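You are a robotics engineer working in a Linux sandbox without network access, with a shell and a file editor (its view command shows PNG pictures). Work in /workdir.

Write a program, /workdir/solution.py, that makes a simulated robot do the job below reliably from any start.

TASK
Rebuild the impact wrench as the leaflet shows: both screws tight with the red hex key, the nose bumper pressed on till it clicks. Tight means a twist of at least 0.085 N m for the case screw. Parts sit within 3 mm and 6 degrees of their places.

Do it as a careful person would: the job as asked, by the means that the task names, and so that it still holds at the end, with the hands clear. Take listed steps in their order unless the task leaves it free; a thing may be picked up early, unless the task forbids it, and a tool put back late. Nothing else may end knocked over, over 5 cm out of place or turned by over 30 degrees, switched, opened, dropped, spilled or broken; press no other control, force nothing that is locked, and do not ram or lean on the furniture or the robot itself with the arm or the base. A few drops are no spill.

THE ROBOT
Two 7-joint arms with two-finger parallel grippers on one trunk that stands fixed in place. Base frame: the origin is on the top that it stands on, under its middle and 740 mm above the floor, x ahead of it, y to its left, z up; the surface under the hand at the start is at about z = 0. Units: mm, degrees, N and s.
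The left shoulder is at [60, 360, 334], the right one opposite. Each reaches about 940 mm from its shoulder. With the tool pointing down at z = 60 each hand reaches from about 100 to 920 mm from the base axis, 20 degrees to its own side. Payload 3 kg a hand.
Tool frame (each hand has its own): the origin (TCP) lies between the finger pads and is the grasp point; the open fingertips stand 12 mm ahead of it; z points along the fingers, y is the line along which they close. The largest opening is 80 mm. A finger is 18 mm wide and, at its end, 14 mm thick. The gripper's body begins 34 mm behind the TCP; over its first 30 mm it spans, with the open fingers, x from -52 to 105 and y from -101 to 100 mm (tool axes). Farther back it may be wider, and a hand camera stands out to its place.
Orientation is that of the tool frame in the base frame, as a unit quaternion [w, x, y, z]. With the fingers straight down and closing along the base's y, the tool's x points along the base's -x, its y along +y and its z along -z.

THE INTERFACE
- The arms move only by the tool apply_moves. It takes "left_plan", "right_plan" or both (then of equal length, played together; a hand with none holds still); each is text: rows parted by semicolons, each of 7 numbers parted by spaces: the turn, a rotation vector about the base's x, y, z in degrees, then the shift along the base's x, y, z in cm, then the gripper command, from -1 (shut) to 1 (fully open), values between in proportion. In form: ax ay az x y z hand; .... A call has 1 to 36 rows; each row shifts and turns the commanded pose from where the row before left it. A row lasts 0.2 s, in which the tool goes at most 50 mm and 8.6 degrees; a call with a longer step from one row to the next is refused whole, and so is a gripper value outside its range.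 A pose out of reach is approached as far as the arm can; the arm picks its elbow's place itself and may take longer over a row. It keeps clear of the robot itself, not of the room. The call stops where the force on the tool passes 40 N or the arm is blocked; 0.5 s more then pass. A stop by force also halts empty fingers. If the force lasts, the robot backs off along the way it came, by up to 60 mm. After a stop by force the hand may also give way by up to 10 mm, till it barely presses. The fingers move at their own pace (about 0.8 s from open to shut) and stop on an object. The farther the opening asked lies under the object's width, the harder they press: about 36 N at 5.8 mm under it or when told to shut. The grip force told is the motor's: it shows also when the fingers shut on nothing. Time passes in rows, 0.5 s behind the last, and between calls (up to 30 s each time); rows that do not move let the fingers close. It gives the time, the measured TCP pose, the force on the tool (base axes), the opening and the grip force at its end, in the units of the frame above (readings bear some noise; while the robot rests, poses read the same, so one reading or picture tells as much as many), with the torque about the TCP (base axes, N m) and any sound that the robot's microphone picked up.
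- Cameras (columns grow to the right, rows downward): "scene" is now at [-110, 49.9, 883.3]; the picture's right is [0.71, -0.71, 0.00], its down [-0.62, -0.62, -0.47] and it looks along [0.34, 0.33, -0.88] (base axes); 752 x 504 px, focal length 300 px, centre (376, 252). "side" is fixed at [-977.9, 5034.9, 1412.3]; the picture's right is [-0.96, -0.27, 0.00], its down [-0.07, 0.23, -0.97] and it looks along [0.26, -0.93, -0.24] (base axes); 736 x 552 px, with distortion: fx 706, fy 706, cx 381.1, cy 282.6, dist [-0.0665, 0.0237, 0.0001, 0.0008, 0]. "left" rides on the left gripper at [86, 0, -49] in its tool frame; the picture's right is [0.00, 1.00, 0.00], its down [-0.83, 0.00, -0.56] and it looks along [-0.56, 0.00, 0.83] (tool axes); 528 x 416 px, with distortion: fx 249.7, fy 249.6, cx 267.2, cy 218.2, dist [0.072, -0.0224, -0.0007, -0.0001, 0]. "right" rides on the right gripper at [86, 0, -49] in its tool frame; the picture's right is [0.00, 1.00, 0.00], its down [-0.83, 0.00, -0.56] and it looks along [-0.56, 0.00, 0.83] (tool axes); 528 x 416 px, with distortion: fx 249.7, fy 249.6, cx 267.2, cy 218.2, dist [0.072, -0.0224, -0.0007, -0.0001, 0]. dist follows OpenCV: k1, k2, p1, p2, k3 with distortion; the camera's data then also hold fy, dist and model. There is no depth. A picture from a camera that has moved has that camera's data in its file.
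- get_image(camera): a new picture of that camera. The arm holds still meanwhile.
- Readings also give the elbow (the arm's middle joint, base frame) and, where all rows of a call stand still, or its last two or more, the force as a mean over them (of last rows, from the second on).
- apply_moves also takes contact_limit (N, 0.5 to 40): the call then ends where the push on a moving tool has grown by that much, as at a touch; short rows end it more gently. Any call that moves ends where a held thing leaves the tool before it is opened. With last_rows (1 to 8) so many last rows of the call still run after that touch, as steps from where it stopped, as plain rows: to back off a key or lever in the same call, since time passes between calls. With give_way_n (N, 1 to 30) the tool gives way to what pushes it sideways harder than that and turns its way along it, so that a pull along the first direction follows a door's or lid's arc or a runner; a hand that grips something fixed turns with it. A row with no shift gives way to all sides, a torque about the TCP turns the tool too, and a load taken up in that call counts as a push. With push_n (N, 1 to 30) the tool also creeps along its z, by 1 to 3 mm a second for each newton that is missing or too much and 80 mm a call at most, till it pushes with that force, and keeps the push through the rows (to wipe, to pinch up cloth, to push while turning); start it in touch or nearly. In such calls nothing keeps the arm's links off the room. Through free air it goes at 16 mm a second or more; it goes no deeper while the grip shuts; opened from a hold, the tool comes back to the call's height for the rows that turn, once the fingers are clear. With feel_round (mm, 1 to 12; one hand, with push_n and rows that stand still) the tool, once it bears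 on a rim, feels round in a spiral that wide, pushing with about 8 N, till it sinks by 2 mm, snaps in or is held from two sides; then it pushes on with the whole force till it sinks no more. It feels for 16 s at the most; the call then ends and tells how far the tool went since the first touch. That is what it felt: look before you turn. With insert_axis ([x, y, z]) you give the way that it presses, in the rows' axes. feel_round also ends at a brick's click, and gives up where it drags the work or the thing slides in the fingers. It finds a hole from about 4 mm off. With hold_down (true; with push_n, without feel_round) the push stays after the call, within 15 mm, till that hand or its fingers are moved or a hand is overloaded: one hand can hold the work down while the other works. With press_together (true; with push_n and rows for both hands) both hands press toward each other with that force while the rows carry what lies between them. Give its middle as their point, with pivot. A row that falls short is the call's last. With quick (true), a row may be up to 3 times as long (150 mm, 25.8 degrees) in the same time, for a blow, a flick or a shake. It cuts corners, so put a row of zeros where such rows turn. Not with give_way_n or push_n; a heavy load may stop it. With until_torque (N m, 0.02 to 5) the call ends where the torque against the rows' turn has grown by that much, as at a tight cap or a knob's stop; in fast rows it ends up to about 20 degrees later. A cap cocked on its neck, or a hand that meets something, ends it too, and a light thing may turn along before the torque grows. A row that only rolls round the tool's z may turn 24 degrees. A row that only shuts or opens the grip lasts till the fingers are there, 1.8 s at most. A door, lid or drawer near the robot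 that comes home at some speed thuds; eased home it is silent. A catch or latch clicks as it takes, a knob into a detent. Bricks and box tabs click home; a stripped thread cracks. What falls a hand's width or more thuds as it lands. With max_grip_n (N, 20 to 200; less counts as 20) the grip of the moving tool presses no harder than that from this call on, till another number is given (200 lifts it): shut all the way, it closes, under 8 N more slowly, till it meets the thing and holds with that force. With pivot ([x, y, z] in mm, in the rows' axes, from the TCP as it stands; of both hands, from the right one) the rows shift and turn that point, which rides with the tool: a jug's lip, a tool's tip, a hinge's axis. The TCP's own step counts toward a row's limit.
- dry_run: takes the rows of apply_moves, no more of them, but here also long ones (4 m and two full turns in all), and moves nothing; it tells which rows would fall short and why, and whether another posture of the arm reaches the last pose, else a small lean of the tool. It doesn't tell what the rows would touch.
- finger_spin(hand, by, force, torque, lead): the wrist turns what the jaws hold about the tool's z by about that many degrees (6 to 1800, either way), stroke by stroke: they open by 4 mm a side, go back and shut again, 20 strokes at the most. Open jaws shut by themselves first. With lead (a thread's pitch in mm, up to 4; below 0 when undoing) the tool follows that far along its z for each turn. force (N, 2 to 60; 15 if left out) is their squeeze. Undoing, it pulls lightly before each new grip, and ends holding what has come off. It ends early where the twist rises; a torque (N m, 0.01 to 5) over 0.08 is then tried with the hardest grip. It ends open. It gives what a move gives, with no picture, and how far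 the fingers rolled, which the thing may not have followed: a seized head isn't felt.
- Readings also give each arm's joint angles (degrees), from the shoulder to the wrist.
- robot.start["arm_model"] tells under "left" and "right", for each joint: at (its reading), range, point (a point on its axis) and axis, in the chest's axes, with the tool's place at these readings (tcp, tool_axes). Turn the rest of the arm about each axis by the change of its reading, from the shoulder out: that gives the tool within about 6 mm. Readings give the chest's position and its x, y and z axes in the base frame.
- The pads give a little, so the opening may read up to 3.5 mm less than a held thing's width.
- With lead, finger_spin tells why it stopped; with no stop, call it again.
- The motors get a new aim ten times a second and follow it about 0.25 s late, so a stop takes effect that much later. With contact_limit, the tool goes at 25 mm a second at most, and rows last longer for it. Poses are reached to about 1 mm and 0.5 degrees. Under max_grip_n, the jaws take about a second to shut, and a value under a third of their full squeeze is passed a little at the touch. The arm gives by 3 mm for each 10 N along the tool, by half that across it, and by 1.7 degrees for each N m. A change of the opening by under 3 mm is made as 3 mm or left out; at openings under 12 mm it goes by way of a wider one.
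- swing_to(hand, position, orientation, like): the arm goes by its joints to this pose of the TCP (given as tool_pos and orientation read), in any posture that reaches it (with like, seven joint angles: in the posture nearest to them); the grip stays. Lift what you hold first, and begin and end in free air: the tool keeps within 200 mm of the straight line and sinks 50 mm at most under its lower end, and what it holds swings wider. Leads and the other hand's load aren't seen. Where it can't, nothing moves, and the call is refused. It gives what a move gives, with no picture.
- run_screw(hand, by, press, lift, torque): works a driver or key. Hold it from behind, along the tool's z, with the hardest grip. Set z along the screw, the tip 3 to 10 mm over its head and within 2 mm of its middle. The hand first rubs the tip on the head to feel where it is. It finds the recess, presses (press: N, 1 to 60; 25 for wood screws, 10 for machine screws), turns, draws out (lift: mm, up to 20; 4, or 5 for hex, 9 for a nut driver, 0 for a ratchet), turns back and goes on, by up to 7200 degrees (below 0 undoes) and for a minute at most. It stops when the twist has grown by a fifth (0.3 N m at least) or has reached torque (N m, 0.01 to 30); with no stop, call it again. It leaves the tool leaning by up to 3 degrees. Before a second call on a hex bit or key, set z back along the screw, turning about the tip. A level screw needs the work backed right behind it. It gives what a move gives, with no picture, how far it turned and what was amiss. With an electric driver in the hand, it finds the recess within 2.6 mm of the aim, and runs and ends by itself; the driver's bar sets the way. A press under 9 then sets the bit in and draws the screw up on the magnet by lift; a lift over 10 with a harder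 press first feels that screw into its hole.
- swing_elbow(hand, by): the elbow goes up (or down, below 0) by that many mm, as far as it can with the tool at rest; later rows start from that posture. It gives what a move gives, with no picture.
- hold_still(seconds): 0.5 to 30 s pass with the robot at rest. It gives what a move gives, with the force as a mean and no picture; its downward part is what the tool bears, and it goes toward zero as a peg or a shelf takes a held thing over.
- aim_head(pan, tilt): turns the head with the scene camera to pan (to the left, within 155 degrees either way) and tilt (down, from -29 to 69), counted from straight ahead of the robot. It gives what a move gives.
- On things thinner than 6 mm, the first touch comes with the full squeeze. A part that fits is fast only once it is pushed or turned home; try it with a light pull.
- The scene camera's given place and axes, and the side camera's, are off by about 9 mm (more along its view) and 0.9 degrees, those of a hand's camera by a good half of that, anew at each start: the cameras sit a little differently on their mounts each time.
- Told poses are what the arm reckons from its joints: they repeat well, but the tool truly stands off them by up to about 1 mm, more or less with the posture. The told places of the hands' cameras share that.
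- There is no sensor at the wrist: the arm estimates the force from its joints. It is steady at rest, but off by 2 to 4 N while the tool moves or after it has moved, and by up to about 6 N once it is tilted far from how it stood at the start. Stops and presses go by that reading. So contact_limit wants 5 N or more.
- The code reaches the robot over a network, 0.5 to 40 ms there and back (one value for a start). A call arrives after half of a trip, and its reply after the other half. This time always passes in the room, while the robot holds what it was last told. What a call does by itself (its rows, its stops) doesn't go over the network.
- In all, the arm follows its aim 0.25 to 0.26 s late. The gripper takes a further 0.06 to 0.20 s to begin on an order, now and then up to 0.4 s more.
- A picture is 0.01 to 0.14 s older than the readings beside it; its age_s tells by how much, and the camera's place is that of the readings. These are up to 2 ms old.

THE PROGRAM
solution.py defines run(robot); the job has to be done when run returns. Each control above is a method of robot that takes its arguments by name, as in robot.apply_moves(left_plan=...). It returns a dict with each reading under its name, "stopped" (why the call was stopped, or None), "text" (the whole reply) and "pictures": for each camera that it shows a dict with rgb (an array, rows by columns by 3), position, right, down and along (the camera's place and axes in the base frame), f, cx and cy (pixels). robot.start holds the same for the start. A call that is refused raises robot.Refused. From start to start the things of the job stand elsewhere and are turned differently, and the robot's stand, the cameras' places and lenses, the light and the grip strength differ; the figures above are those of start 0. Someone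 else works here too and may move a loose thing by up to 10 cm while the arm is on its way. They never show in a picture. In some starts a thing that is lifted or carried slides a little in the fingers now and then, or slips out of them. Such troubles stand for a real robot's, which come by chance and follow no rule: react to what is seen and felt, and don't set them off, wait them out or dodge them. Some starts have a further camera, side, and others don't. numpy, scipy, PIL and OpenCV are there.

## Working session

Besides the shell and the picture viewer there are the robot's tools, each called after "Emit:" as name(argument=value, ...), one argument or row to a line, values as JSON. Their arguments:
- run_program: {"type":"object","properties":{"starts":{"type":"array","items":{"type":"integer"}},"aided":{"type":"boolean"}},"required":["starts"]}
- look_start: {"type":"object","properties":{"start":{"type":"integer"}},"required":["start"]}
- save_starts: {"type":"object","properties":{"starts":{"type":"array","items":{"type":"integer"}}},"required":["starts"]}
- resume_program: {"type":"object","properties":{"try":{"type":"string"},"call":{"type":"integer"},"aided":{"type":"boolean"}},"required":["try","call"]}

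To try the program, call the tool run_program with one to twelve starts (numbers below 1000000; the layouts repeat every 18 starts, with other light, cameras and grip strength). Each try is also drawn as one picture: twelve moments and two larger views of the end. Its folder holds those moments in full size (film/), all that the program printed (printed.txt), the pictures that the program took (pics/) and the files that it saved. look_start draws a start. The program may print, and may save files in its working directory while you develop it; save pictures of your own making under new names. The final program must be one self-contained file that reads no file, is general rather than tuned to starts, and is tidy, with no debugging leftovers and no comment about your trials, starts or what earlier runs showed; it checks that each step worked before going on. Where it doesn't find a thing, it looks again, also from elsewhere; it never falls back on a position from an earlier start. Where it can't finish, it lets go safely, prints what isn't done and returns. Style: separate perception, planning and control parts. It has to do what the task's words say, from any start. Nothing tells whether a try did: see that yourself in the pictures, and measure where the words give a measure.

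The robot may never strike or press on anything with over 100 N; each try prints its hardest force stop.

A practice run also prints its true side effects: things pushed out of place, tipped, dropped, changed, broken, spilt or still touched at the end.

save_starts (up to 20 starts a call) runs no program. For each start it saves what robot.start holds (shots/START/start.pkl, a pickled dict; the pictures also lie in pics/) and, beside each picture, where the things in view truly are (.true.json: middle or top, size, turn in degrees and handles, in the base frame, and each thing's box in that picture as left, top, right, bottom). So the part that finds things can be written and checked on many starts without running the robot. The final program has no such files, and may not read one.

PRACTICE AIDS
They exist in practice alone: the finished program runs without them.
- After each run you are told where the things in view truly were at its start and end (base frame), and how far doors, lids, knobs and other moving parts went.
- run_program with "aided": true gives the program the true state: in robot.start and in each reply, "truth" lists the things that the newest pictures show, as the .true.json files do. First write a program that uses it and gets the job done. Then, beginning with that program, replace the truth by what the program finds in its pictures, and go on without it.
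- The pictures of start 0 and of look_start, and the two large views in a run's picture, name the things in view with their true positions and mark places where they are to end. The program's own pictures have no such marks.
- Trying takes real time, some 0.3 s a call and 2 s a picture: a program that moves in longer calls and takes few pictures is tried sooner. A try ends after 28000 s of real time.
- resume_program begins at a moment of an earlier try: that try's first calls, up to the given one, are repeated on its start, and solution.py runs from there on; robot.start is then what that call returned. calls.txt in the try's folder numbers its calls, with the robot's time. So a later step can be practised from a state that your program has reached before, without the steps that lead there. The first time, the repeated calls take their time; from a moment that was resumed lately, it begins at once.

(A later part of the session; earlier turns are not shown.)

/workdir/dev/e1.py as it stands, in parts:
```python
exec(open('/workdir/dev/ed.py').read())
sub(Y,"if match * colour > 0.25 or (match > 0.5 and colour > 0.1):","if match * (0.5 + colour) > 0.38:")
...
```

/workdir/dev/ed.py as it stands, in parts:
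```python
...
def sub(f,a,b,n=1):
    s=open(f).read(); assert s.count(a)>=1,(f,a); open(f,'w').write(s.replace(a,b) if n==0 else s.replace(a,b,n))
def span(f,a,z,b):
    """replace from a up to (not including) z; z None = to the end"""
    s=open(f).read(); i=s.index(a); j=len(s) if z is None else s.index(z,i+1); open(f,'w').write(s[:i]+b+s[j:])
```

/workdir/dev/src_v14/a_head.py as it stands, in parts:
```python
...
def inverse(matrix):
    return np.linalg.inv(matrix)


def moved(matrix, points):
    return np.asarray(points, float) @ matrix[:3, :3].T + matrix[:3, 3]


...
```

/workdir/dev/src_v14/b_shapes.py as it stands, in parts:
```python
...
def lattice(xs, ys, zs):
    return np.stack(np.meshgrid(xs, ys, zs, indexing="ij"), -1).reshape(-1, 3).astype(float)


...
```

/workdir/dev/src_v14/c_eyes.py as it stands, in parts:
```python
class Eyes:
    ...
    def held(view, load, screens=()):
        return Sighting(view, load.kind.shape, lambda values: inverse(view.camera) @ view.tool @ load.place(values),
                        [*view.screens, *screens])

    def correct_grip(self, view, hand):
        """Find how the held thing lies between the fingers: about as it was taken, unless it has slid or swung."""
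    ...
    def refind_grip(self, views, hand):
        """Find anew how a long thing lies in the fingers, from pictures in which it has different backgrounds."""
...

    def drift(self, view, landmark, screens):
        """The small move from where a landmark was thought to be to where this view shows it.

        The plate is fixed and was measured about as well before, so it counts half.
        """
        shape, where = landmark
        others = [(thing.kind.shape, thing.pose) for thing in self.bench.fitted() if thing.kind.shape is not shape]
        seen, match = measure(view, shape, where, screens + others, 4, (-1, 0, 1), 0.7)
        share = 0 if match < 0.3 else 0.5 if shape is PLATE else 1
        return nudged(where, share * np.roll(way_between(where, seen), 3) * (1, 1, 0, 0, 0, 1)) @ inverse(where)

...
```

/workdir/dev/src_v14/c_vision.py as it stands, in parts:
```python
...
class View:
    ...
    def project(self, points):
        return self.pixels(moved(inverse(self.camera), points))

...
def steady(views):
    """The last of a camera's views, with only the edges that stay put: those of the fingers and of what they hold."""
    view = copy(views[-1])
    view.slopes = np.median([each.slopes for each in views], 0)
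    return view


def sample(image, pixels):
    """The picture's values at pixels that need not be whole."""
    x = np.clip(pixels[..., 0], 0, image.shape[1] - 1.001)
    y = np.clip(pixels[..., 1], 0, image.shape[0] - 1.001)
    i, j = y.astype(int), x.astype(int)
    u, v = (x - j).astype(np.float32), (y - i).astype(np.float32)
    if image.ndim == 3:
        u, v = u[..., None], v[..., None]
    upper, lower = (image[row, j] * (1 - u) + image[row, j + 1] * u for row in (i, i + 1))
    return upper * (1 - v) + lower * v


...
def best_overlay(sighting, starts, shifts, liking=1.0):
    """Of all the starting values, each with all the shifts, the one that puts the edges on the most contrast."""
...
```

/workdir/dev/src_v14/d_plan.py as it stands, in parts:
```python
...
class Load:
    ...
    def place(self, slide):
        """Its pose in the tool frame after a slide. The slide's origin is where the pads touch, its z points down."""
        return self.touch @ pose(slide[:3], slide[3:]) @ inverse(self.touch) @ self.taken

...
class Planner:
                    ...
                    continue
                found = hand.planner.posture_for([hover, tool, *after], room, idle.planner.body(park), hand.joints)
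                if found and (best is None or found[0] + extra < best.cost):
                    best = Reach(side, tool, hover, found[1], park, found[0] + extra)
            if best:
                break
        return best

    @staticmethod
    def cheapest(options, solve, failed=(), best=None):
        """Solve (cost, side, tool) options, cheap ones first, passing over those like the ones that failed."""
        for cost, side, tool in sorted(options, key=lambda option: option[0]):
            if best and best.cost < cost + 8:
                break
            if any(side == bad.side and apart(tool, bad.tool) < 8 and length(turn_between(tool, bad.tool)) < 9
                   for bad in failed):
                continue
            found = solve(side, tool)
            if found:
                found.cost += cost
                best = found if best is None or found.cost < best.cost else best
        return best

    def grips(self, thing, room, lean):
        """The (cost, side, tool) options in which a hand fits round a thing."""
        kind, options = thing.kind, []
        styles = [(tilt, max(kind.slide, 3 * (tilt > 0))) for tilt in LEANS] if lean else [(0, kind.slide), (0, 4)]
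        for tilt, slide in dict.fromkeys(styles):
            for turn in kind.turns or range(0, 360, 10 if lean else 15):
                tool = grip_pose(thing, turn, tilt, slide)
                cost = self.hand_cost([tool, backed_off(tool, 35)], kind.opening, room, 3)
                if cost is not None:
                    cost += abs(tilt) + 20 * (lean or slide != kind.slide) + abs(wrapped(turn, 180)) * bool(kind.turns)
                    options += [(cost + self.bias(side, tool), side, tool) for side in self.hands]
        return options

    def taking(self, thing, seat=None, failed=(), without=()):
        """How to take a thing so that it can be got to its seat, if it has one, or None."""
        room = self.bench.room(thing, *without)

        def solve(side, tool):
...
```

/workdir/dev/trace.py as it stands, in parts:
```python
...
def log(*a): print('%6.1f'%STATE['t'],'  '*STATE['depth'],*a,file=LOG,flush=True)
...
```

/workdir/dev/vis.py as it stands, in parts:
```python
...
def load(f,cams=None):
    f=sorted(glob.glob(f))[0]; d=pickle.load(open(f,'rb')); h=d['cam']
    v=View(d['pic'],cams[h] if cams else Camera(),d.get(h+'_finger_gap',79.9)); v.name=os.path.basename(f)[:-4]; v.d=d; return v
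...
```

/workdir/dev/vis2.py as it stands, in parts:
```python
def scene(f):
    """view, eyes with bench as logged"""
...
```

```bash
cd /workdir; cat dev/ed.py; sed -n 801,818p src/d_plan.py; python3 - <<'E'
exec(open('/workdir/dev/ed.py').read())
sub(V,'''def sample(image, pixels):''','''def shaft_end(views, points):
    """How plainly a dark shaft, which runs along a close row of points in the tool frame, ends at each of them."""
    light = np.log(cv2.GaussianBlur(np.max([view.rgb.mean(2) for view in views], 0), (0, 0), 0.7) + 4)
    pixels = views[-1].project(moved(views[-1].tool, points))
    left, middle, right = (sample(light, pixels + (aside, 0)) for aside in (-5, 0, 5))
    return 15 * ndimage.gaussian_filter1d([middle, middle - (left + right) / 2], 6, order=1).min(0)


def sample(image, pixels):''')
sub(Y,'''    def drift(self, view, landmark, screens):''','''    @staticmethod
    def find_tip(views, load):
        """Swing the held key about the pads till its tip lies where its shaft is seen to end. Whether that is seen."""
        swings = np.arange(-10, 10, 0.125)
        slides = load.slide + np.outer(swings, np.eye(6)[4])
        plain = shaft_end(views, np.array([load.place(slide)[:3, 3] + (1.6, 0, 0) for slide in slides]))
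        best = np.argmax(plain * np.exp(-(swings / 5) ** 2))
        if plain[best] > 0.25:
            load.slide = slides[best]
        return plain[best] > 0.25

    def follow_key(self, views, hand):
        """The key creeps in the fingers. Its tip tells the swing, its handle the rest. Whether both are seen."""
        sighting, shifts = self.held(steady(views), hand.load), lattice([0], [0], np.arange(-4, 9, 0.5))
        for _ in range(2):
            if not self.find_tip(views, hand.load):
                return False
            start = best_overlay(sighting, [hand.load.slide], shifts)
            fit = fit_edges([sighting], start, (0.3, 0.4, 1.5, 1, 0.2, 1))
            if fit.match < 0.3:
                return False
            hand.load.slide = fit.values
        return self.find_tip(views, hand.load)

    def drift(self, view, landmark, screens):''')
E
cat > dev/k8.py <<'E'
exec(open('/workdir/dev/pre.py').read())
O=pickle.load(open('/workdir/dev/k5.pkl','rb'))
O=[o for o in O if hash(o['run'][-3:]) is not None and int(o['run'][-3:])%2==int(sys.argv[1])]
_fe=fit_edges; LAST=[0]
def fit_edges(*a,**k):
    r=_fe(*a,**k); LAST[0]=r.match; return r
last=None; res=[]
for o in O:
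    v,E,H=scene(o['hv'][0])
    if last!=(o['run'],o['grasp']): load_=H.load; last=(o['run'],o['grasp'])
    H.load=load_
    a=E.follow_key([v],H); m1=LAST[0]
    if not a: E.correct_grip(v,H); E.follow_key([v],H)
    t1=inverse(H.load.grip)[:3,3]
    D=[scene(f)[0] for f in o['dr']]
    b=E.follow_key(D,H); m2=LAST[0]
    if not b: E.refind_grip(D,H); E.follow_key(D,H)
    t2=inverse(H.load.grip)[:3,3]; load_=H.load
    res.append(dict(run=o['run'],n=o['n'],good=o['good'],true=o['true'],est=o['est'],t1=t1,t2=t2,a=a,b=b,m1=m1,m2=m2,why=o['why'],endz=o['end'][2,3]))
pickle.dump(res,open('/tmp/k8_%s.pkl'%sys.argv[1],'wb'))
E
cat > dev/k9.py <<'E'
import pickle,numpy as np,sys
np.set_printoptions(precision=1,suppress=True,linewidth=170)
R=sum((pickle.load(open('/tmp/k8_%d.pkl'%i,'rb')) for i in (0,1)),[])
G=[r for r in R if r['good']]
for k in ('est','t1','t2'):
    d=np.array([r[k]-r['true'] for r in G]); print(k,'x med %.2f mad %.2f  >3: %d of %d'%(np.median(d[:,0]),np.median(abs(d[:,0]-np.median(d[:,0]))),(abs(d[:,0])>3).sum(),len(d)),'y mad %.2f'%np.median(abs(d[:,1])),'tight z',np.percentile([r['endz']-r[k][2] for r in G if 'twist' in r['why']],[0,5,50,95,100]))
print('match',np.percentile([r['m1']*10 for r in R],[0,2,10,50]),np.percentile([r['m2']*10 for r in R],[0,2,10,50]))
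for r in R:
    if not r['a'] or not r['b'] or np.abs(r['t1']-r['t2']).max()>2.5 or r['good'] and abs(r['t1'][0]-r['true'][0])>3.2 or r['run'][-3:] in sys.argv: print(r['run'][-3:],r['n'],'G' if r['good'] else ' ',r['est'],r['t1'],r['t2'],r['true'][:2],int(r['a']),int(r['b']),'%.2f %.2f'%(r['m1'],r['m2']),r['why'][4:24])
E
time (python3 dev/k8.py 0 & python3 dev/k8.py 1; wait); python3 dev/k9.py
```

```text
V='/workdir/src/c_vision.py'; Y='/workdir/src/c_eyes.py'; W='/workdir/src/f_work.py'; C='/workdir/src/e_ctrl.py'; P='/workdir/src/d_plan.py'; B='/workdir/src/b_parts.py'; S='/workdir/src/b_shapes.py'; A='/workdir/src/a_head.py'; T='/workdir/dev/trace.py'
def sub(f,a,b,n=1):
    s=open(f).read(); assert s.count(a)>=1,(f,a); open(f,'w').write(s.replace(a,b) if n==0 else s.replace(a,b,n))
def span(f,a,z,b):
    """replace from a up to (not including) z; z None = to the end"""
    s=open(f).read(); i=s.index(a); j=len(s) if z is None else s.index(z,i+1); open(f,'w').write(s[:i]+b+s[j:])
ANVIL_PLACE, CASE_PLACE = standing((0, 0, 61), 90), standing((0, 0, 0), 90)
# The parts in the leaflet's order, each with its seat.
ASSEMBLY = [
    *((GEAR, Seat(standing(PIN_RADIUS * heading(bearing)), 12, 12)) for bearing in PIN_BEARINGS),
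    (SPINDLE, Seat(standing((0, 0, 0)), 12, 12)),
    (SEAT, Seat(standing((0, 0, 16.7)), 51, 51)),
    (SPRING, Seat(standing((0, 0, 20)), 48, 48)),
    (HAMMER, Seat(standing((0, 0, 41), 90), 27, 27, 180)),
    (ANVIL, Seat(standing((0, 0, 20)), 8, 8, 180, base=HAMMER.shape)),
    (WASHER, Seat(standing((0, 0, 11)), 39, 39, base=ANVIL.shape, drop=3.5)),
    (CASE, Seat(CASE_PLACE, 110, 110, 180, over=ANVIL.shape)),
]
SCREW_SEATS = [Seat(standing((x, 0, 5.5)), 54, 105, base=CASE.shape, drop=6.5, ends=PLATE_HOLES)
               for x in (HOLE_RADIUS, -HOLE_RADIUS)]
SCREW_HEADS = [Seat(standing((x, 0, 71)), 1, 39, base=CASE.shape, straight=True) for x in (HOLE_RADIUS, -HOLE_RADIUS)]
KEY_HOME = Seat(standing(KEY_HOLE), KEY.sunk, 75, 360, base=RACK)
SPARE_HOLES = [replace(KEY_HOME, pose=standing(hole, yaw)) for hole in SCREW_HOLES for yaw in range(0, 360, 30)]
NOSE = Seat(standing((0, 0, 79)), 12, 31, base=CASE.shape)
est x med -1.69 mad 0.90  >3: 37 of 225 y mad 0.53 tight z [130.  131.3 131.9 132.5 133.1]
t1 x med -1.10 mad 0.77  >3: 20 of 225 y mad 0.53 tight z [127.1 129.9 131.9 132.5 134.5]
t2 x med -0.44 mad 0.57  >3: 6 of 225 y mad 0.44 tight z [127.  129.7 132.1 133.  134.3]
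match [0.  5.  5.6 6.6] [3.6 4.6 5.4 6.3]
134 404 G [ -1.9  -0.5 110.8] [ -0.8  -0.9 110.2] [ -1.7  -1.1 110.8] [-5. -3.] 1 1 0.60 0.63 
134 424 G [ -2.7  -1.1 111.1] [ -1.9  -0.9 110.9] [  0.5  -1.  116.8] [ 0.4 -0.6] 1 1 0.62 0.60 
136 455 G [ -0.5  -0.4 109.3] [ -0.1  -0.3 109.3] [  1.3  -0.3 109.1] [ 5.6 -0.7] 1 1 0.61 0.62 
136 515   [ -0.3  -0.3 108.3] [ -0.   -0.2 108.4] [ -2.7  -0.7 108. ] [4.4 8. ] 1 1 0.60 0.58 bit has slid off the
136 615 G [  1.6   0.2 106.6] [  2.1  -0.2 106.5] [  5.2  -0.6 105.6] [ 5.7 -0.3] 1 1 0.65 0.54 
138 436 G [ -2.6  -0.4 110.8] [ -2.2  -0.2 110.7] [ -0.3  -0.4 110.6] [ 1.9 -1.4] 1 1 0.64 0.65 
140 385 G [ -2.6   0.5 110.6] [ -1.3   0.5 110.4] [  1.4  -0.2 109. ] [2.  0.8] 1 1 0.65 0.69 
142 423 G [ -0.2   0.3 110.7] [ -0.1   0.4 111.2] [  3.6  -0.1 111. ] [ 4.3 -0.4] 1 1 0.68 0.72 
142 524 G [  9.7  -0.1 108.6] [ 10.   -0.2 109.4] [ 12.4  -0.2 109.2] [14. -0.] 1 1 0.63 0.70 
142 564 G [ 14.   -0.5 107.1] [ 14.5  -0.6 108.3] [ 17.3  -0.2 108.1] [18.4  0.1] 1 1 0.60 0.65 
144 711 G [  2.3  -0.3 116.6] [ -2.6  -0.2 111. ] [  0.   -1.  116.9] [4.8 8.6] 1 0 0.72 0.41 
144 1078 G [  7.   -0.1 108.1] [  7.4   0.  108.1] [  7.8   0.  107.9] [10.7  5.7] 1 1 0.70 0.67 
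144 1200 G [  7.   -0.1 107.6] [  7.8  -0.2 107.4] [  8.1  -0.2 107.1] [12.1  5. ] 1 1 0.73 0.66 
144 1220 G [  7.7  -0.2 107.3] [  8.2  -0.3 107.3] [  8.3   0.  107.1] [12.8  6. ] 1 1 0.74 0.63 
144 1240 G [  8.   -0.1 107.2] [  8.3  -0.1 107.2] [  9.1   0.1 106.8] [11.9  5.3] 1 1 0.73 0.62 
144 1468 G [ -1.6   1.2 110.1] [ -0.7   1.6 109.9] [ -0.5   0.1 109.7] [1.3 5.4] 1 0 0.64 0.64 
146 513   [-10.6  -0.4 109.2] [  0.2   0.  110.1] [ -1.4   1.5 109.2] [-0.7 -0.8] 1 0 0.61 0.61 force on the tool pa
154 511 G [ -4.1  -0.9 113. ] [  4.3  -0.8 110.2] [  6.9   0.  110. ] [4.6 6.9] 1 1 0.64 0.62 
154 852   [-12.1  -0.2 112.5] [  3.1   1.5 110.7] [ -0.    0.7 109.1] [-15.1   3.9] 1 0 0.36 0.36 bit has found no rec
154 1385 G [ -2.3   0.1 109.1] [ -1.6   0.2 109. ] [  1.1  -0.3 108.4] [1.2 0.3] 1 1 0.63 0.66 
154 1426 G [  1.    0.1 108.2] [  1.4   0.3 108.2] [ -1.3   1.1 107.6] [-1.7  2. ] 1 1 0.70 0.70 twist has grown
156 613 G [ -3.7  -0.1 107.6] [  2.5  -0.2 111.1] [  2.6  -0.9 111.2] [10.   2.9] 1 1 0.68 0.61 twist has grown
156 693   [  2.8  -0.  108. ] [  3.6  -0.4 110.9] [  3.2  -0.4 109.5] [ 4.5 -2.7] 1 0 0.61 0.61 bit has found no rec
156 933   [  1.2   1.  110.5] [  1.1   1.9 110.8] [  1.3  -0.1 110.7] [-4.1 -3.6] 0 1 0.58 0.65 bit has found no rec
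131 429 G [ -2.6  -2.6 110.8] [ -2.2  -2.9 110.7] [ -1.5  -2.4 110.7] [-2.  -2.4] 0 1 0.00 0.65 
141 419   [ -0.4  -1.1 108.1] [ -3.4  -1.8 109. ] [ -1.7  -0.8 108.7] [-10.9  -1.2] 0 0 0.57 0.63 bit has found no rec
141 579   [  3.   -0.1 107. ] [  4.   -0.  106.8] [-36.5  -0.7 106.5] [-24.3 -21.8] 1 0 0.68 0.68 force on the tool pa
141 628   [  0.9  -1.2 109.5] [  1.9  -1.7 109.5] [-12.4  -7.7 118.8] [-16.6 -21. ] 1 0 0.68 0.68 force on the tool pa
141 719   [ -7.7  -0.3 109.5] [ -6.2  -0.3 108.8] [ 14.    1.4 108.6] [8.8 6.1] 1 0 0.68 0.68 force on the tool pa
143 718 G [ -1.9   1.7 110.9] [ -1.2   2.4 111.1] [ -0.1   2.  111. ] [0.3 2.1] 0 1 0.68 0.67 
145 519 G [  8.9   0.1 107.5] [  8.1   0.2 107.4] [ 11.5   0.5 106.6] [12.5  0.8] 1 1 0.47 0.55 
145 586 G [  1.4  -0.8 110.1] [  2.7  -1.3 109.9] [  2.5  -0.2 110. ] [ 2.1 -0.3] 0 1 0.56 0.71 twist has grown
147 648   [ 10.   -0.  105.3] [ 10.7  -0.  105.2] [  7.4  -0.1 105.6] [6.3 7.4] 1 1 0.74 0.67 twist has grown
155 523   [ -4.5  -0.6 108.1] [ -3.1  -0.7 107.1] [ -5.7   0.2 106.5] [ 0.2 -1.7] 1 1 0.55 0.66 bit has found no rec
153 792 G [  3.7  -0.  110.7] [  4.7   0.  110.4] [  4.6  -0.3 113. ] [ 6.6 -0.2] 1 1 0.68 0.53 
real	0m50.652s
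user	1m20.026s
sys	0m1.540s
```

```bash
cd /workdir; python3 - <<'E'
exec(open('/workdir/dev/ed.py').read())
span(Y,'    def follow_key(','    def drift(','''    def follow_key(self, views, hand):
        """The key creeps in the fingers. Its tip tells the swing, its handle the rest. Whether both are seen."""
        load = hand.load
        sighting, shifts = self.held(steady(views), load), lattice([0], [0], np.arange(-4, 9, 0.5))
        for _ in range(2):
            if not self.find_tip(views, load):
                return False
            stayed, slid = (fit_edges([sighting], start, (0.3, 0.4, 1.5, 1, 0.2, 1))
                            for start in (load.slide, best_overlay(sighting, [load.slide], shifts)))
            fit = slid if slid.match > stayed.match + 0.08 else stayed
            if fit.match < 0.3:
                return False
            load.slide = fit.values
        return self.find_tip(views, load)

''')
E
time (python3 dev/k8.py 0 & python3 dev/k8.py 1; wait); python3 dev/k9.py 156
```

```text
est x med -1.69 mad 0.90  >3: 37 of 225 y mad 0.53 tight z [130.  131.3 131.9 132.5 133.1]
t1 x med -1.05 mad 0.78  >3: 20 of 225 y mad 0.53 tight z [127.2 129.9 131.9 132.9 134.2]
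t2 x med -0.45 mad 0.59  >3: 6 of 225 y mad 0.45 tight z [127.  129.9 132.1 133.3 134.7]
match [0.  5.  5.6 6.6] [3.9 4.7 5.4 6.3]
134 404 G [ -1.9  -0.5 110.8] [ -0.8  -0.9 110.1] [ -1.6  -1.1 110.8] [-5. -3.] 1 1 0.60 0.63 
134 424 G [ -2.7  -1.1 111.1] [ -1.8  -0.9 110.9] [  0.5  -1.  116.9] [ 0.4 -0.6] 1 1 0.61 0.59 
136 455 G [ -0.5  -0.4 109.3] [ -0.1  -0.3 109.3] [  1.4  -0.3 109.1] [ 5.6 -0.7] 1 1 0.61 0.62 
136 515   [ -0.3  -0.3 108.3] [  0.   -0.2 108.3] [ -2.6  -0.7 108. ] [4.4 8. ] 1 1 0.60 0.59 bit has slid off the
136 615 G [  1.6   0.2 106.6] [  2.1  -0.3 106.5] [  5.1  -0.6 105.6] [ 5.7 -0.3] 1 1 0.64 0.55 
138 436 G [ -2.6  -0.4 110.8] [ -2.2  -0.2 110.7] [ -0.3  -0.4 110.6] [ 1.9 -1.4] 1 1 0.64 0.65 
140 385 G [ -2.6   0.5 110.6] [ -1.2   0.5 110.4] [  1.4  -0.2 109.1] [2.  0.8] 1 1 0.65 0.69 
142 423 G [ -0.2   0.3 110.7] [  0.1   0.4 111.2] [  3.8  -0.1 111. ] [ 4.3 -0.4] 1 1 0.68 0.73 
142 524 G [  9.7  -0.1 108.6] [ 10.   -0.2 109.4] [ 12.4  -0.2 109.2] [14. -0.] 1 1 0.65 0.69 
142 564 G [ 14.   -0.5 107.1] [ 14.3  -0.7 108.5] [ 17.4  -0.2 108.2] [18.4  0.1] 1 1 0.58 0.65 
144 711 G [  2.3  -0.3 116.6] [ -2.6  -0.2 111. ] [ -0.2  -1.  117. ] [4.8 8.6] 1 0 0.71 0.41 
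144 1078 G [  7.   -0.1 108.1] [  7.4   0.  108.1] [  7.8   0.  107.9] [10.7  5.7] 1 1 0.70 0.67 
144 1200 G [  7.   -0.1 107.6] [  7.9  -0.2 107.5] [  8.2  -0.2 107.1] [12.1  5. ] 1 1 0.74 0.66 
144 1220 G [  7.7  -0.2 107.3] [  8.2  -0.3 107.3] [  8.3   0.  107.1] [12.8  6. ] 1 1 0.74 0.63 
144 1240 G [  8.   -0.1 107.2] [  8.3  -0.1 107.2] [  9.1   0.1 106.8] [11.9  5.3] 1 1 0.73 0.62 
144 1468 G [ -1.6   1.2 110.1] [ -0.9   1.7 110. ] [ -0.5   0.1 109.7] [1.3 5.4] 1 0 0.69 0.69 
146 513   [-10.6  -0.4 109.2] [ -0.    0.  110.3] [ -1.5   1.5 109.2] [-0.7 -0.8] 1 0 0.58 0.58 force on the tool pa
154 511 G [ -4.1  -0.9 113. ] [  4.3  -0.8 110.2] [  6.9   0.  110. ] [4.6 6.9] 1 1 0.64 0.62 
154 852   [-12.1  -0.2 112.5] [  3.1   1.5 110.6] [ -0.    0.7 109.1] [-15.1   3.9] 1 0 0.42 0.42 bit has found no rec
154 1385 G [ -2.3   0.1 109.1] [ -1.6   0.3 109. ] [  1.1  -0.3 108.4] [1.2 0.3] 1 1 0.63 0.66 
154 1426 G [  1.    0.1 108.2] [  1.4   0.3 108.2] [ -1.4   1.1 107.6] [-1.7  2. ] 1 1 0.71 0.70 twist has grown
156 432 G [ -1.7  -0.2 110.6] [ -1.    0.  110.5] [ -0.8  -0.7 110.4] [ 0.3 -0.4] 1 1 0.61 0.64 
156 452 G [ -1.4  -0.7 110.2] [ -1.1  -0.6 110.5] [ -0.7  -0.  110.3] [1.6 0.5] 1 1 0.63 0.64 
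156 472 G [ -3.4  -0.  110.2] [ -1.   -0.1 110.6] [  0.2  -0.2 110.7] [ 1.7 -0.6] 1 1 0.64 0.63 
156 492 G [ -1.8  -0.1 109.9] [ -0.   -0.1 110.8] [  0.5  -0.1 111. ] [2.4 0.1] 1 1 0.61 0.67 
156 513 G [ -1.3  -0.  110.5] [  0.6  -0.1 110.9] [  1.   -0.3 111.1] [ 2.6 -1.1] 1 1 0.67 0.63 
156 533 G [ -0.1  -0.2 110.6] [  1.1  -0.2 110.9] [  1.6   0.  110.7] [2.3 0.8] 1 1 0.63 0.66 twist has grown
156 553 G [  0.7  -0.  108.9] [  1.5  -0.1 110.8] [  2.3  -0.3 110.8] [ 2.5 -0.3] 1 1 0.65 0.58 twist has grown
156 573   [ -4.9  -0.  108.2] [  1.9  -0.1 110.8] [  2.2  -0.5 111.2] [6.5 5.5] 1 1 0.70 0.54 bit has found no rec
156 593   [ -1.7   0.1 108.2] [  1.9  -0.1 110.9] [  2.7  -0.7 111.1] [ 0.8 -0.2] 1 1 0.65 0.60 bit has found no rec
156 613 G [ -3.7  -0.1 107.6] [  2.5  -0.2 111. ] [  2.8  -1.  111.2] [10.   2.9] 1 1 0.68 0.60 twist has grown
156 633 G [ -0.9  -0.4 107. ] [  2.9  -0.6 110.9] [  3.3  -0.5 111.4] [ 3.9 -0.3] 1 1 0.64 0.60 twist has grown
156 653   [ -3.6  -0.1 107.9] [  3.2  -0.3 111.2] [  2.5  -0.3 111.1] [7.6 5.6] 1 1 0.68 0.59 bit has found no rec
156 673   [ -3.9  -0.1 107.9] [  2.9  -0.5 110.6] [  3.5  -0.3 110.6] [-4.6 -2. ] 1 1 0.57 0.65 bit has slid off the
156 693   [  2.8  -0.  108. ] [  3.7  -0.4 110.9] [  3.2  -0.4 109.6] [ 4.5 -2.7] 1 0 0.61 0.60 bit has found no rec
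156 713   [  1.    0.  107.8] [  4.6  -0.  109.8] [  5.7  -0.8 109.3] [5.4 5.8] 1 1 0.65 0.70 
156 733   [  5.1  -0.4 108.1] [  5.8  -0.7 109.2] [  6.8  -0.2 109.3] [ 1.1 -1.6] 1 1 0.66 0.69 bit has found no rec
156 753   [  6.4   0.  108. ] [  6.9  -0.3 108.8] [  7.2  -0.8 108.8] [-2.3  3.2] 1 1 0.60 0.61 bit has slid off the
156 773   [  6.9  -0.3 107.8] [  7.3  -1.1 108.5] [  7.3  -0.8 108.6] [-1.   5.9] 1 1 0.57 0.61 bit has slid off the
156 794   [  6.9  -0.4 108.1] [  7.4  -1.  108.7] [  8.8  -0.7 108.6] [1.1 1.6] 1 1 0.55 0.56 bit has found no rec
156 814   [ -0.1  -0.1 107.7] [  8.6  -0.4 108.5] [  8.   -0.6 108.9] [8.  6.3] 1 1 0.70 0.58 twist has grown
156 933   [  1.2   1.  110.5] [  1.1   1.9 110.8] [  1.3  -0.1 110.7] [-4.1 -3.6] 0 1 0.58 0.65 bit has found no rec
156 953   [  1.6  -0.2 110.7] [  1.3  -0.4 110.5] [  3.   -0.5 111.2] [-8.8  2.8] 1 1 0.62 0.54 bit has slid off the
156 973   [  0.6  -0.2 110.8] [  2.1  -0.8 110.5] [  2.5  -0.  110.9] [-7.5  0.1] 1 1 0.58 0.58 bit has found no rec
156 993   [ -5.   -0.  111.2] [  3.5  -0.3 110.5] [  4.   -0.4 110.6] [-8.5 -0.1] 1 1 0.66 0.62 ouch within 4 cm
156 1013   [  1.1  -0.1 112.7] [  3.8  -0.1 111.1] [  4.7  -0.6 110.9] [-6.5 -3.2] 1 1 0.66 0.49 bit has slid off the
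156 1033   [  0.4   0.2 108.9] [  4.5  -0.2 111.1] [  5.2  -0.4 111.3] [-2.   0.4] 1 1 0.63 0.59 bit has found no rec
156 1053 G [  4.9  -0.  109.7] [  5.1  -0.1 111.4] [  5.1  -0.9 111.1] [6.1 0.6] 1 1 0.65 0.60 twist has grown
156 1098   [ -0.7   1.3 110.5] [  1.1   1.4 110.4] [  0.7   2.7 111.6] [-4.   2.8] 1 1 0.59 0.57 bit has found no rec
156 1118   [ -0.1   2.4 110.3] [  0.7   2.3 111.3] [  0.6   2.5 111.4] [1.2 3. ] 1 1 0.68 0.67 force on the tool pa
156 1138 G [ -0.7   2.5 110.5] [  0.5   2.5 111.5] [  0.2   2.4 111.5] [1.3 3.2] 1 1 0.63 0.56 twist has grown
156 1158 G [ -1.3   2.5 110.2] [  0.1   2.3 111.6] [ -0.4   2.3 111.6] [-0.1  3.1] 1 1 0.64 0.64 twist has grown
156 1178   [ -0.3   2.2 110.9] [ -0.4   2.1 111.7] [ -0.4   2.5 111.8] [-2.5  8.6] 1 1 0.66 0.57 bit has found no rec
156 1198 G [ -0.3   2.1 110.8] [ -0.6   2.2 111.8] [ -0.7   2.5 111.8] [2.  2.6] 1 1 0.68 0.65 
156 1218 G [ -0.6   2.4 110.8] [ -0.8   2.3 111.7] [ -1.1   2.5 111.7] [1.5 2.9] 1 1 0.68 0.64 
156 1238 G [ -0.6   2.3 110.6] [ -1.1   2.3 111.8] [ -1.    2.7 111.8] [0.7 3.1] 1 1 0.69 0.62 
156 1258 G [ -0.6   2.4 110.7] [ -1.4   2.4 112.1] [ -1.4   2.5 112.3] [-1.1  1.6] 1 1 0.68 0.55 twist has grown
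156 1278 G [ -1.7   2.4 110.6] [ -1.2   2.4 112.1] [ -1.3   2.4 112.8] [-0.8  1.9] 1 1 0.66 0.52 twist has grown
131 429 G [ -2.6  -2.6 110.8] [ -2.2  -2.9 110.7] [ -1.5  -2.4 110.7] [-2.  -2.4] 0 1 0.00 0.66 
141 419   [ -0.4  -1.1 108.1] [ -3.4  -1.8 109. ] [ -1.7  -0.8 108.7] [-10.9  -1.2] 0 0 0.57 0.63 bit has found no rec
141 579   [  3.   -0.1 107. ] [  4.   -0.  106.8] [-36.5  -0.7 106.5] [-24.3 -21.8] 1 0 0.68 0.68 force on the tool pa
141 628   [  0.9  -1.2 109.5] [  1.9  -1.7 109.5] [-12.4  -7.7 118.8] [-16.6 -21. ] 1 0 0.68 0.68 force on the tool pa
141 719   [ -7.7  -0.3 109.5] [ -6.2  -0.3 108.8] [ 14.    1.4 108.6] [8.8 6.1] 1 0 0.68 0.68 force on the tool pa
143 718 G [ -1.9   1.7 110.9] [ -1.2   2.4 111.1] [ -0.1   2.  111. ] [0.3 2.1] 0 1 0.67 0.67 
145 519 G [  8.9   0.1 107.5] [  8.1   0.2 107.4] [ 11.5   0.5 106.6] [12.5  0.8] 1 1 0.47 0.55 
145 586 G [  1.4  -0.8 110.1] [  2.7  -1.3 109.9] [  2.4  -0.2 110. ] [ 2.1 -0.3] 0 1 0.56 0.71 twist has grown
147 648   [ 10.   -0.  105.3] [ 10.7  -0.  105.2] [  7.4  -0.1 105.5] [6.3 7.4] 1 1 0.74 0.67 twist has grown
155 523   [ -4.5  -0.6 108.1] [ -3.1  -0.7 107.1] [ -5.7   0.2 106.5] [ 0.2 -1.7] 1 1 0.55 0.67 bit has found no rec
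real	0m54.988s
user	1m28.997s
sys	0m1.443s
```

```bash
cd /workdir; python3 - <<'E'
exec(open('/workdir/dev/ed.py').read())
sub(Y,'''fit_edges([sighting], start, (0.3, 0.4, 1.5, 1, 0.2, 1))''','''fit_edges([sighting], start, (0.2, 0.4, 1.5, 1, 0.2, 1), np.r_[0, start[1:]])''')
E
time (python3 dev/k8.py 0 & python3 dev/k8.py 1; wait); python3 dev/k9.py | head -40; python3 dev/k9.py 134 | grep ^134
```

```text
est x med -1.69 mad 0.90  >3: 37 of 225 y mad 0.53 tight z [130.  131.3 131.9 132.5 133.1]
t1 x med -1.10 mad 0.85  >3: 19 of 225 y mad 0.51 tight z [129.1 130.8 131.8 133.3 133.5]
t2 x med -0.40 mad 0.60  >3: 7 of 225 y mad 0.43 tight z [128.8 130.9 132.  133.3 133.8]
match [0.  4.5 5.2 6.3] [3.3 4.1 4.8 6. ]
134 404 G [ -1.9  -0.5 110.8] [ -1.5  -0.9 111.5] [ -1.9  -0.9 111.1] [-5. -3.] 1 1 0.53 0.61 
134 424 G [ -2.7  -1.1 111.1] [ -1.8  -0.8 111.1] [  3.9  -0.8 110.5] [ 0.4 -0.6] 1 1 0.61 0.37 
136 455 G [ -0.5  -0.4 109.3] [ -0.1  -0.3 109.4] [  1.4  -0.3 109.1] [ 5.6 -0.7] 1 1 0.53 0.55 
136 515   [ -0.3  -0.3 108.3] [ -0.1  -0.3 108.3] [ -2.7  -0.7 108.1] [4.4 8. ] 1 1 0.52 0.53 bit has slid off the
136 535   [ -3.4  -0.2 108.4] [ -2.7  -0.3 108.3] [ -0.1  -0.3 107.8] [8.1 4.2] 1 1 0.59 0.46 bit has found no rec
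136 615 G [  1.6   0.2 106.6] [  2.1  -0.3 106.4] [  5.3  -0.6 105.3] [ 5.7 -0.3] 1 1 0.55 0.49 
138 436 G [ -2.6  -0.4 110.8] [ -2.   -0.2 110.6] [ -0.4  -0.4 110.5] [ 1.9 -1.4] 1 1 0.62 0.65 
140 385 G [ -2.6   0.5 110.6] [ -1.2   0.4 110.5] [  1.4  -0.2 109.2] [2.  0.8] 1 1 0.63 0.63 
142 423 G [ -0.2   0.3 110.7] [  0.1   0.4 111.2] [  3.8  -0.1 111. ] [ 4.3 -0.4] 1 1 0.68 0.73 
142 524 G [  9.7  -0.1 108.6] [  9.9  -0.2 109.7] [ 12.2  -0.2 109.4] [14. -0.] 1 1 0.64 0.69 
142 564 G [ 14.   -0.5 107.1] [ 14.   -0.8 109.2] [ 17.2  -0.3 108.3] [18.4  0.1] 1 1 0.48 0.64 
144 711 G [  2.3  -0.3 116.6] [ -2.4  -0.1 110.7] [  0.1  -1.  116.9] [4.8 8.6] 1 0 0.65 0.50 
144 1078 G [  7.   -0.1 108.1] [  7.4   0.  108.1] [  8.    0.1 107.6] [10.7  5.7] 1 1 0.62 0.47 
144 1200 G [  7.   -0.1 107.6] [  7.9  -0.2 107.3] [  8.3  -0.2 106.9] [12.1  5. ] 1 1 0.66 0.47 
144 1220 G [  7.7  -0.2 107.3] [  8.1  -0.2 107.2] [  8.3   0.  106.8] [12.8  6. ] 1 1 0.57 0.46 
144 1240 G [  8.   -0.1 107.2] [  8.3  -0.1 107.1] [  9.2   0.1 106.5] [11.9  5.3] 1 1 0.54 0.55 
144 1468 G [ -1.6   1.2 110.1] [ -0.8   1.6 109.8] [ -0.6   0.1 109.7] [1.3 5.4] 1 0 0.62 0.62 
146 513   [-10.6  -0.4 109.2] [  0.8   0.  108.8] [ -1.5   1.5 109.4] [-0.7 -0.8] 1 0 0.58 0.58 force on the tool pa
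154 511 G [ -4.1  -0.9 113. ] [  4.3  -0.8 110.1] [  7.   -0.  109.8] [4.6 6.9] 1 1 0.56 0.53 
154 852   [-12.1  -0.2 112.5] [  3.6   1.4 109.3] [ -0.1   0.7 109.2] [-15.1   3.9] 1 0 0.35 0.35 bit has found no rec
154 1385 G [ -2.3   0.1 109.1] [ -1.7   0.2 109.1] [  0.9  -0.3 108.6] [1.2 0.3] 1 1 0.63 0.64 
154 1426 G [  1.    0.1 108.2] [  1.3   0.3 108.1] [ -1.5   1.2 107.7] [-1.7  2. ] 1 1 0.63 0.65 twist has grown
156 613 G [ -3.7  -0.1 107.6] [  3.7  -0.1 109.1] [  3.7  -0.4 109.4] [10.   2.9] 1 1 0.66 0.60 twist has grown
156 933   [  1.2   1.  110.5] [  1.1   2.  110.9] [  1.3  -0.1 110.7] [-4.1 -3.6] 0 1 0.59 0.65 bit has found no rec
156 953   [  1.6  -0.2 110.7] [  1.4  -0.5 110.4] [  4.3  -0.5 111.1] [-8.8  2.8] 1 1 0.61 0.53 bit has slid off the
131 429 G [ -2.6  -2.6 110.8] [ -2.1  -2.9 110.6] [ -1.4  -2.4 110.7] [-2.  -2.4] 0 1 0.00 0.66 
141 419   [ -0.4  -1.1 108.1] [ -3.4  -1.8 109. ] [ -1.8  -0.8 108.7] [-10.9  -1.2] 0 0 0.46 0.64 bit has found no rec
141 579   [  3.   -0.1 107. ] [  3.9  -0.  106.8] [-36.5  -0.7 106.5] [-24.3 -21.8] 1 0 0.62 0.62 force on the tool pa
141 628   [  0.9  -1.2 109.5] [  1.8  -1.7 109.5] [-12.4  -7.7 118.8] [-16.6 -21. ] 1 0 0.65 0.65 force on the tool pa
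141 719   [ -7.7  -0.3 109.5] [ -6.3  -0.3 108.6] [ 13.9   1.4 108.7] [8.8 6.1] 1 0 0.67 0.67 force on the tool pa
143 718 G [ -1.9   1.7 110.9] [ -1.    2.4 111. ] [ -0.    2.  110.9] [0.3 2.1] 0 1 0.66 0.67 
145 418 G [  0.5  -0.8 111.1] [  3.8  -0.8 110.1] [  6.3  -0.1 109.5] [ 6.6 -0.5] 1 1 0.56 0.62 
145 519 G [  8.9   0.1 107.5] [  8.    0.2 107.7] [ 11.4   0.4 107.1] [12.5  0.8] 1 1 0.53 0.60 
145 539 G [ 10.8   0.3 107.3] [ 11.5   0.4 106.8] [ 14.3   0.5 106.4] [14.   0.4] 1 1 0.51 0.65 
145 586 G [  1.4  -0.8 110.1] [  2.6  -1.3 110. ] [  2.3  -0.2 110.1] [ 2.1 -0.3] 0 1 0.65 0.69 twist has grown
147 648   [ 10.   -0.  105.3] [ 10.8  -0.  105.1] [  7.5  -0.  105.4] [6.3 7.4] 1 1 0.67 0.62 twist has grown
134 384   [ -2.5  -0.1 111.1] [ -1.8  -0.3 111.2] [ -1.2  -1.2 111.1] [ 0.8 -2.9] 1 1 0.67 0.61 bit has found no rec
134 404 G [ -1.9  -0.5 110.8] [ -1.5  -0.9 111.5] [ -1.9  -0.9 111.1] [-5. -3.] 1 1 0.53 0.61 
134 424 G [ -2.7  -1.1 111.1] [ -1.8  -0.8 111.1] [  3.9  -0.8 110.5] [ 0.4 -0.6] 1 1 0.61 0.37 
134 470 G [ -2.2  -0.7 110.7] [ -1.1  -0.9 110.6] [ -0.8  -0.9 109.9] [ 0.2 -0.3] 1 1 0.63 0.60 
134 490 G [ -1.4  -0.8 109.9] [ -0.8  -0.9 109.9] [ -1.   -0.5 109.9] [-0.7  0.6] 1 1 0.62 0.63 twist has grown
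134 510 G [ -1.3  -1.  109.8] [ -0.9  -0.5 109.9] [ -1.   -0.9 109.8] [-0.5 -0.1] 1 1 0.74 0.67 twist has grown
134 530   [ -1.4  -0.9 109.8] [ -0.8  -1.  109.8] [  0.1  -0.8 109.6] [-6.   5.7] 1 1 0.66 0.62 bit has found no rec
134 550 G [ -0.5  -0.8 109.6] [ -0.1  -0.8 109.6] [  0.   -0.8 108.9] [ 0.9 -0.2] 1 1 0.68 0.63 
134 570 G [ -0.5  -0.8 109. ] [ -0.2  -0.8 109.2] [  0.9  -1.  108.6] [ 2.  -0.3] 1 1 0.66 0.56 
134 590 G [  0.6  -1.1 108.4] [  0.5  -0.9 108.7] [  0.9  -1.  108.1] [ 1.1 -0.1] 1 1 0.69 0.54 twist has grown
134 610 G [  0.6  -1.  108. ] [  0.7  -0.8 108.3] [  1.2  -0.2 108.2] [ 1.4 -0. ] 1 1 0.66 0.51 twist has grown
real	0m54.974s
user	1m29.566s
sys	0m1.221s
```

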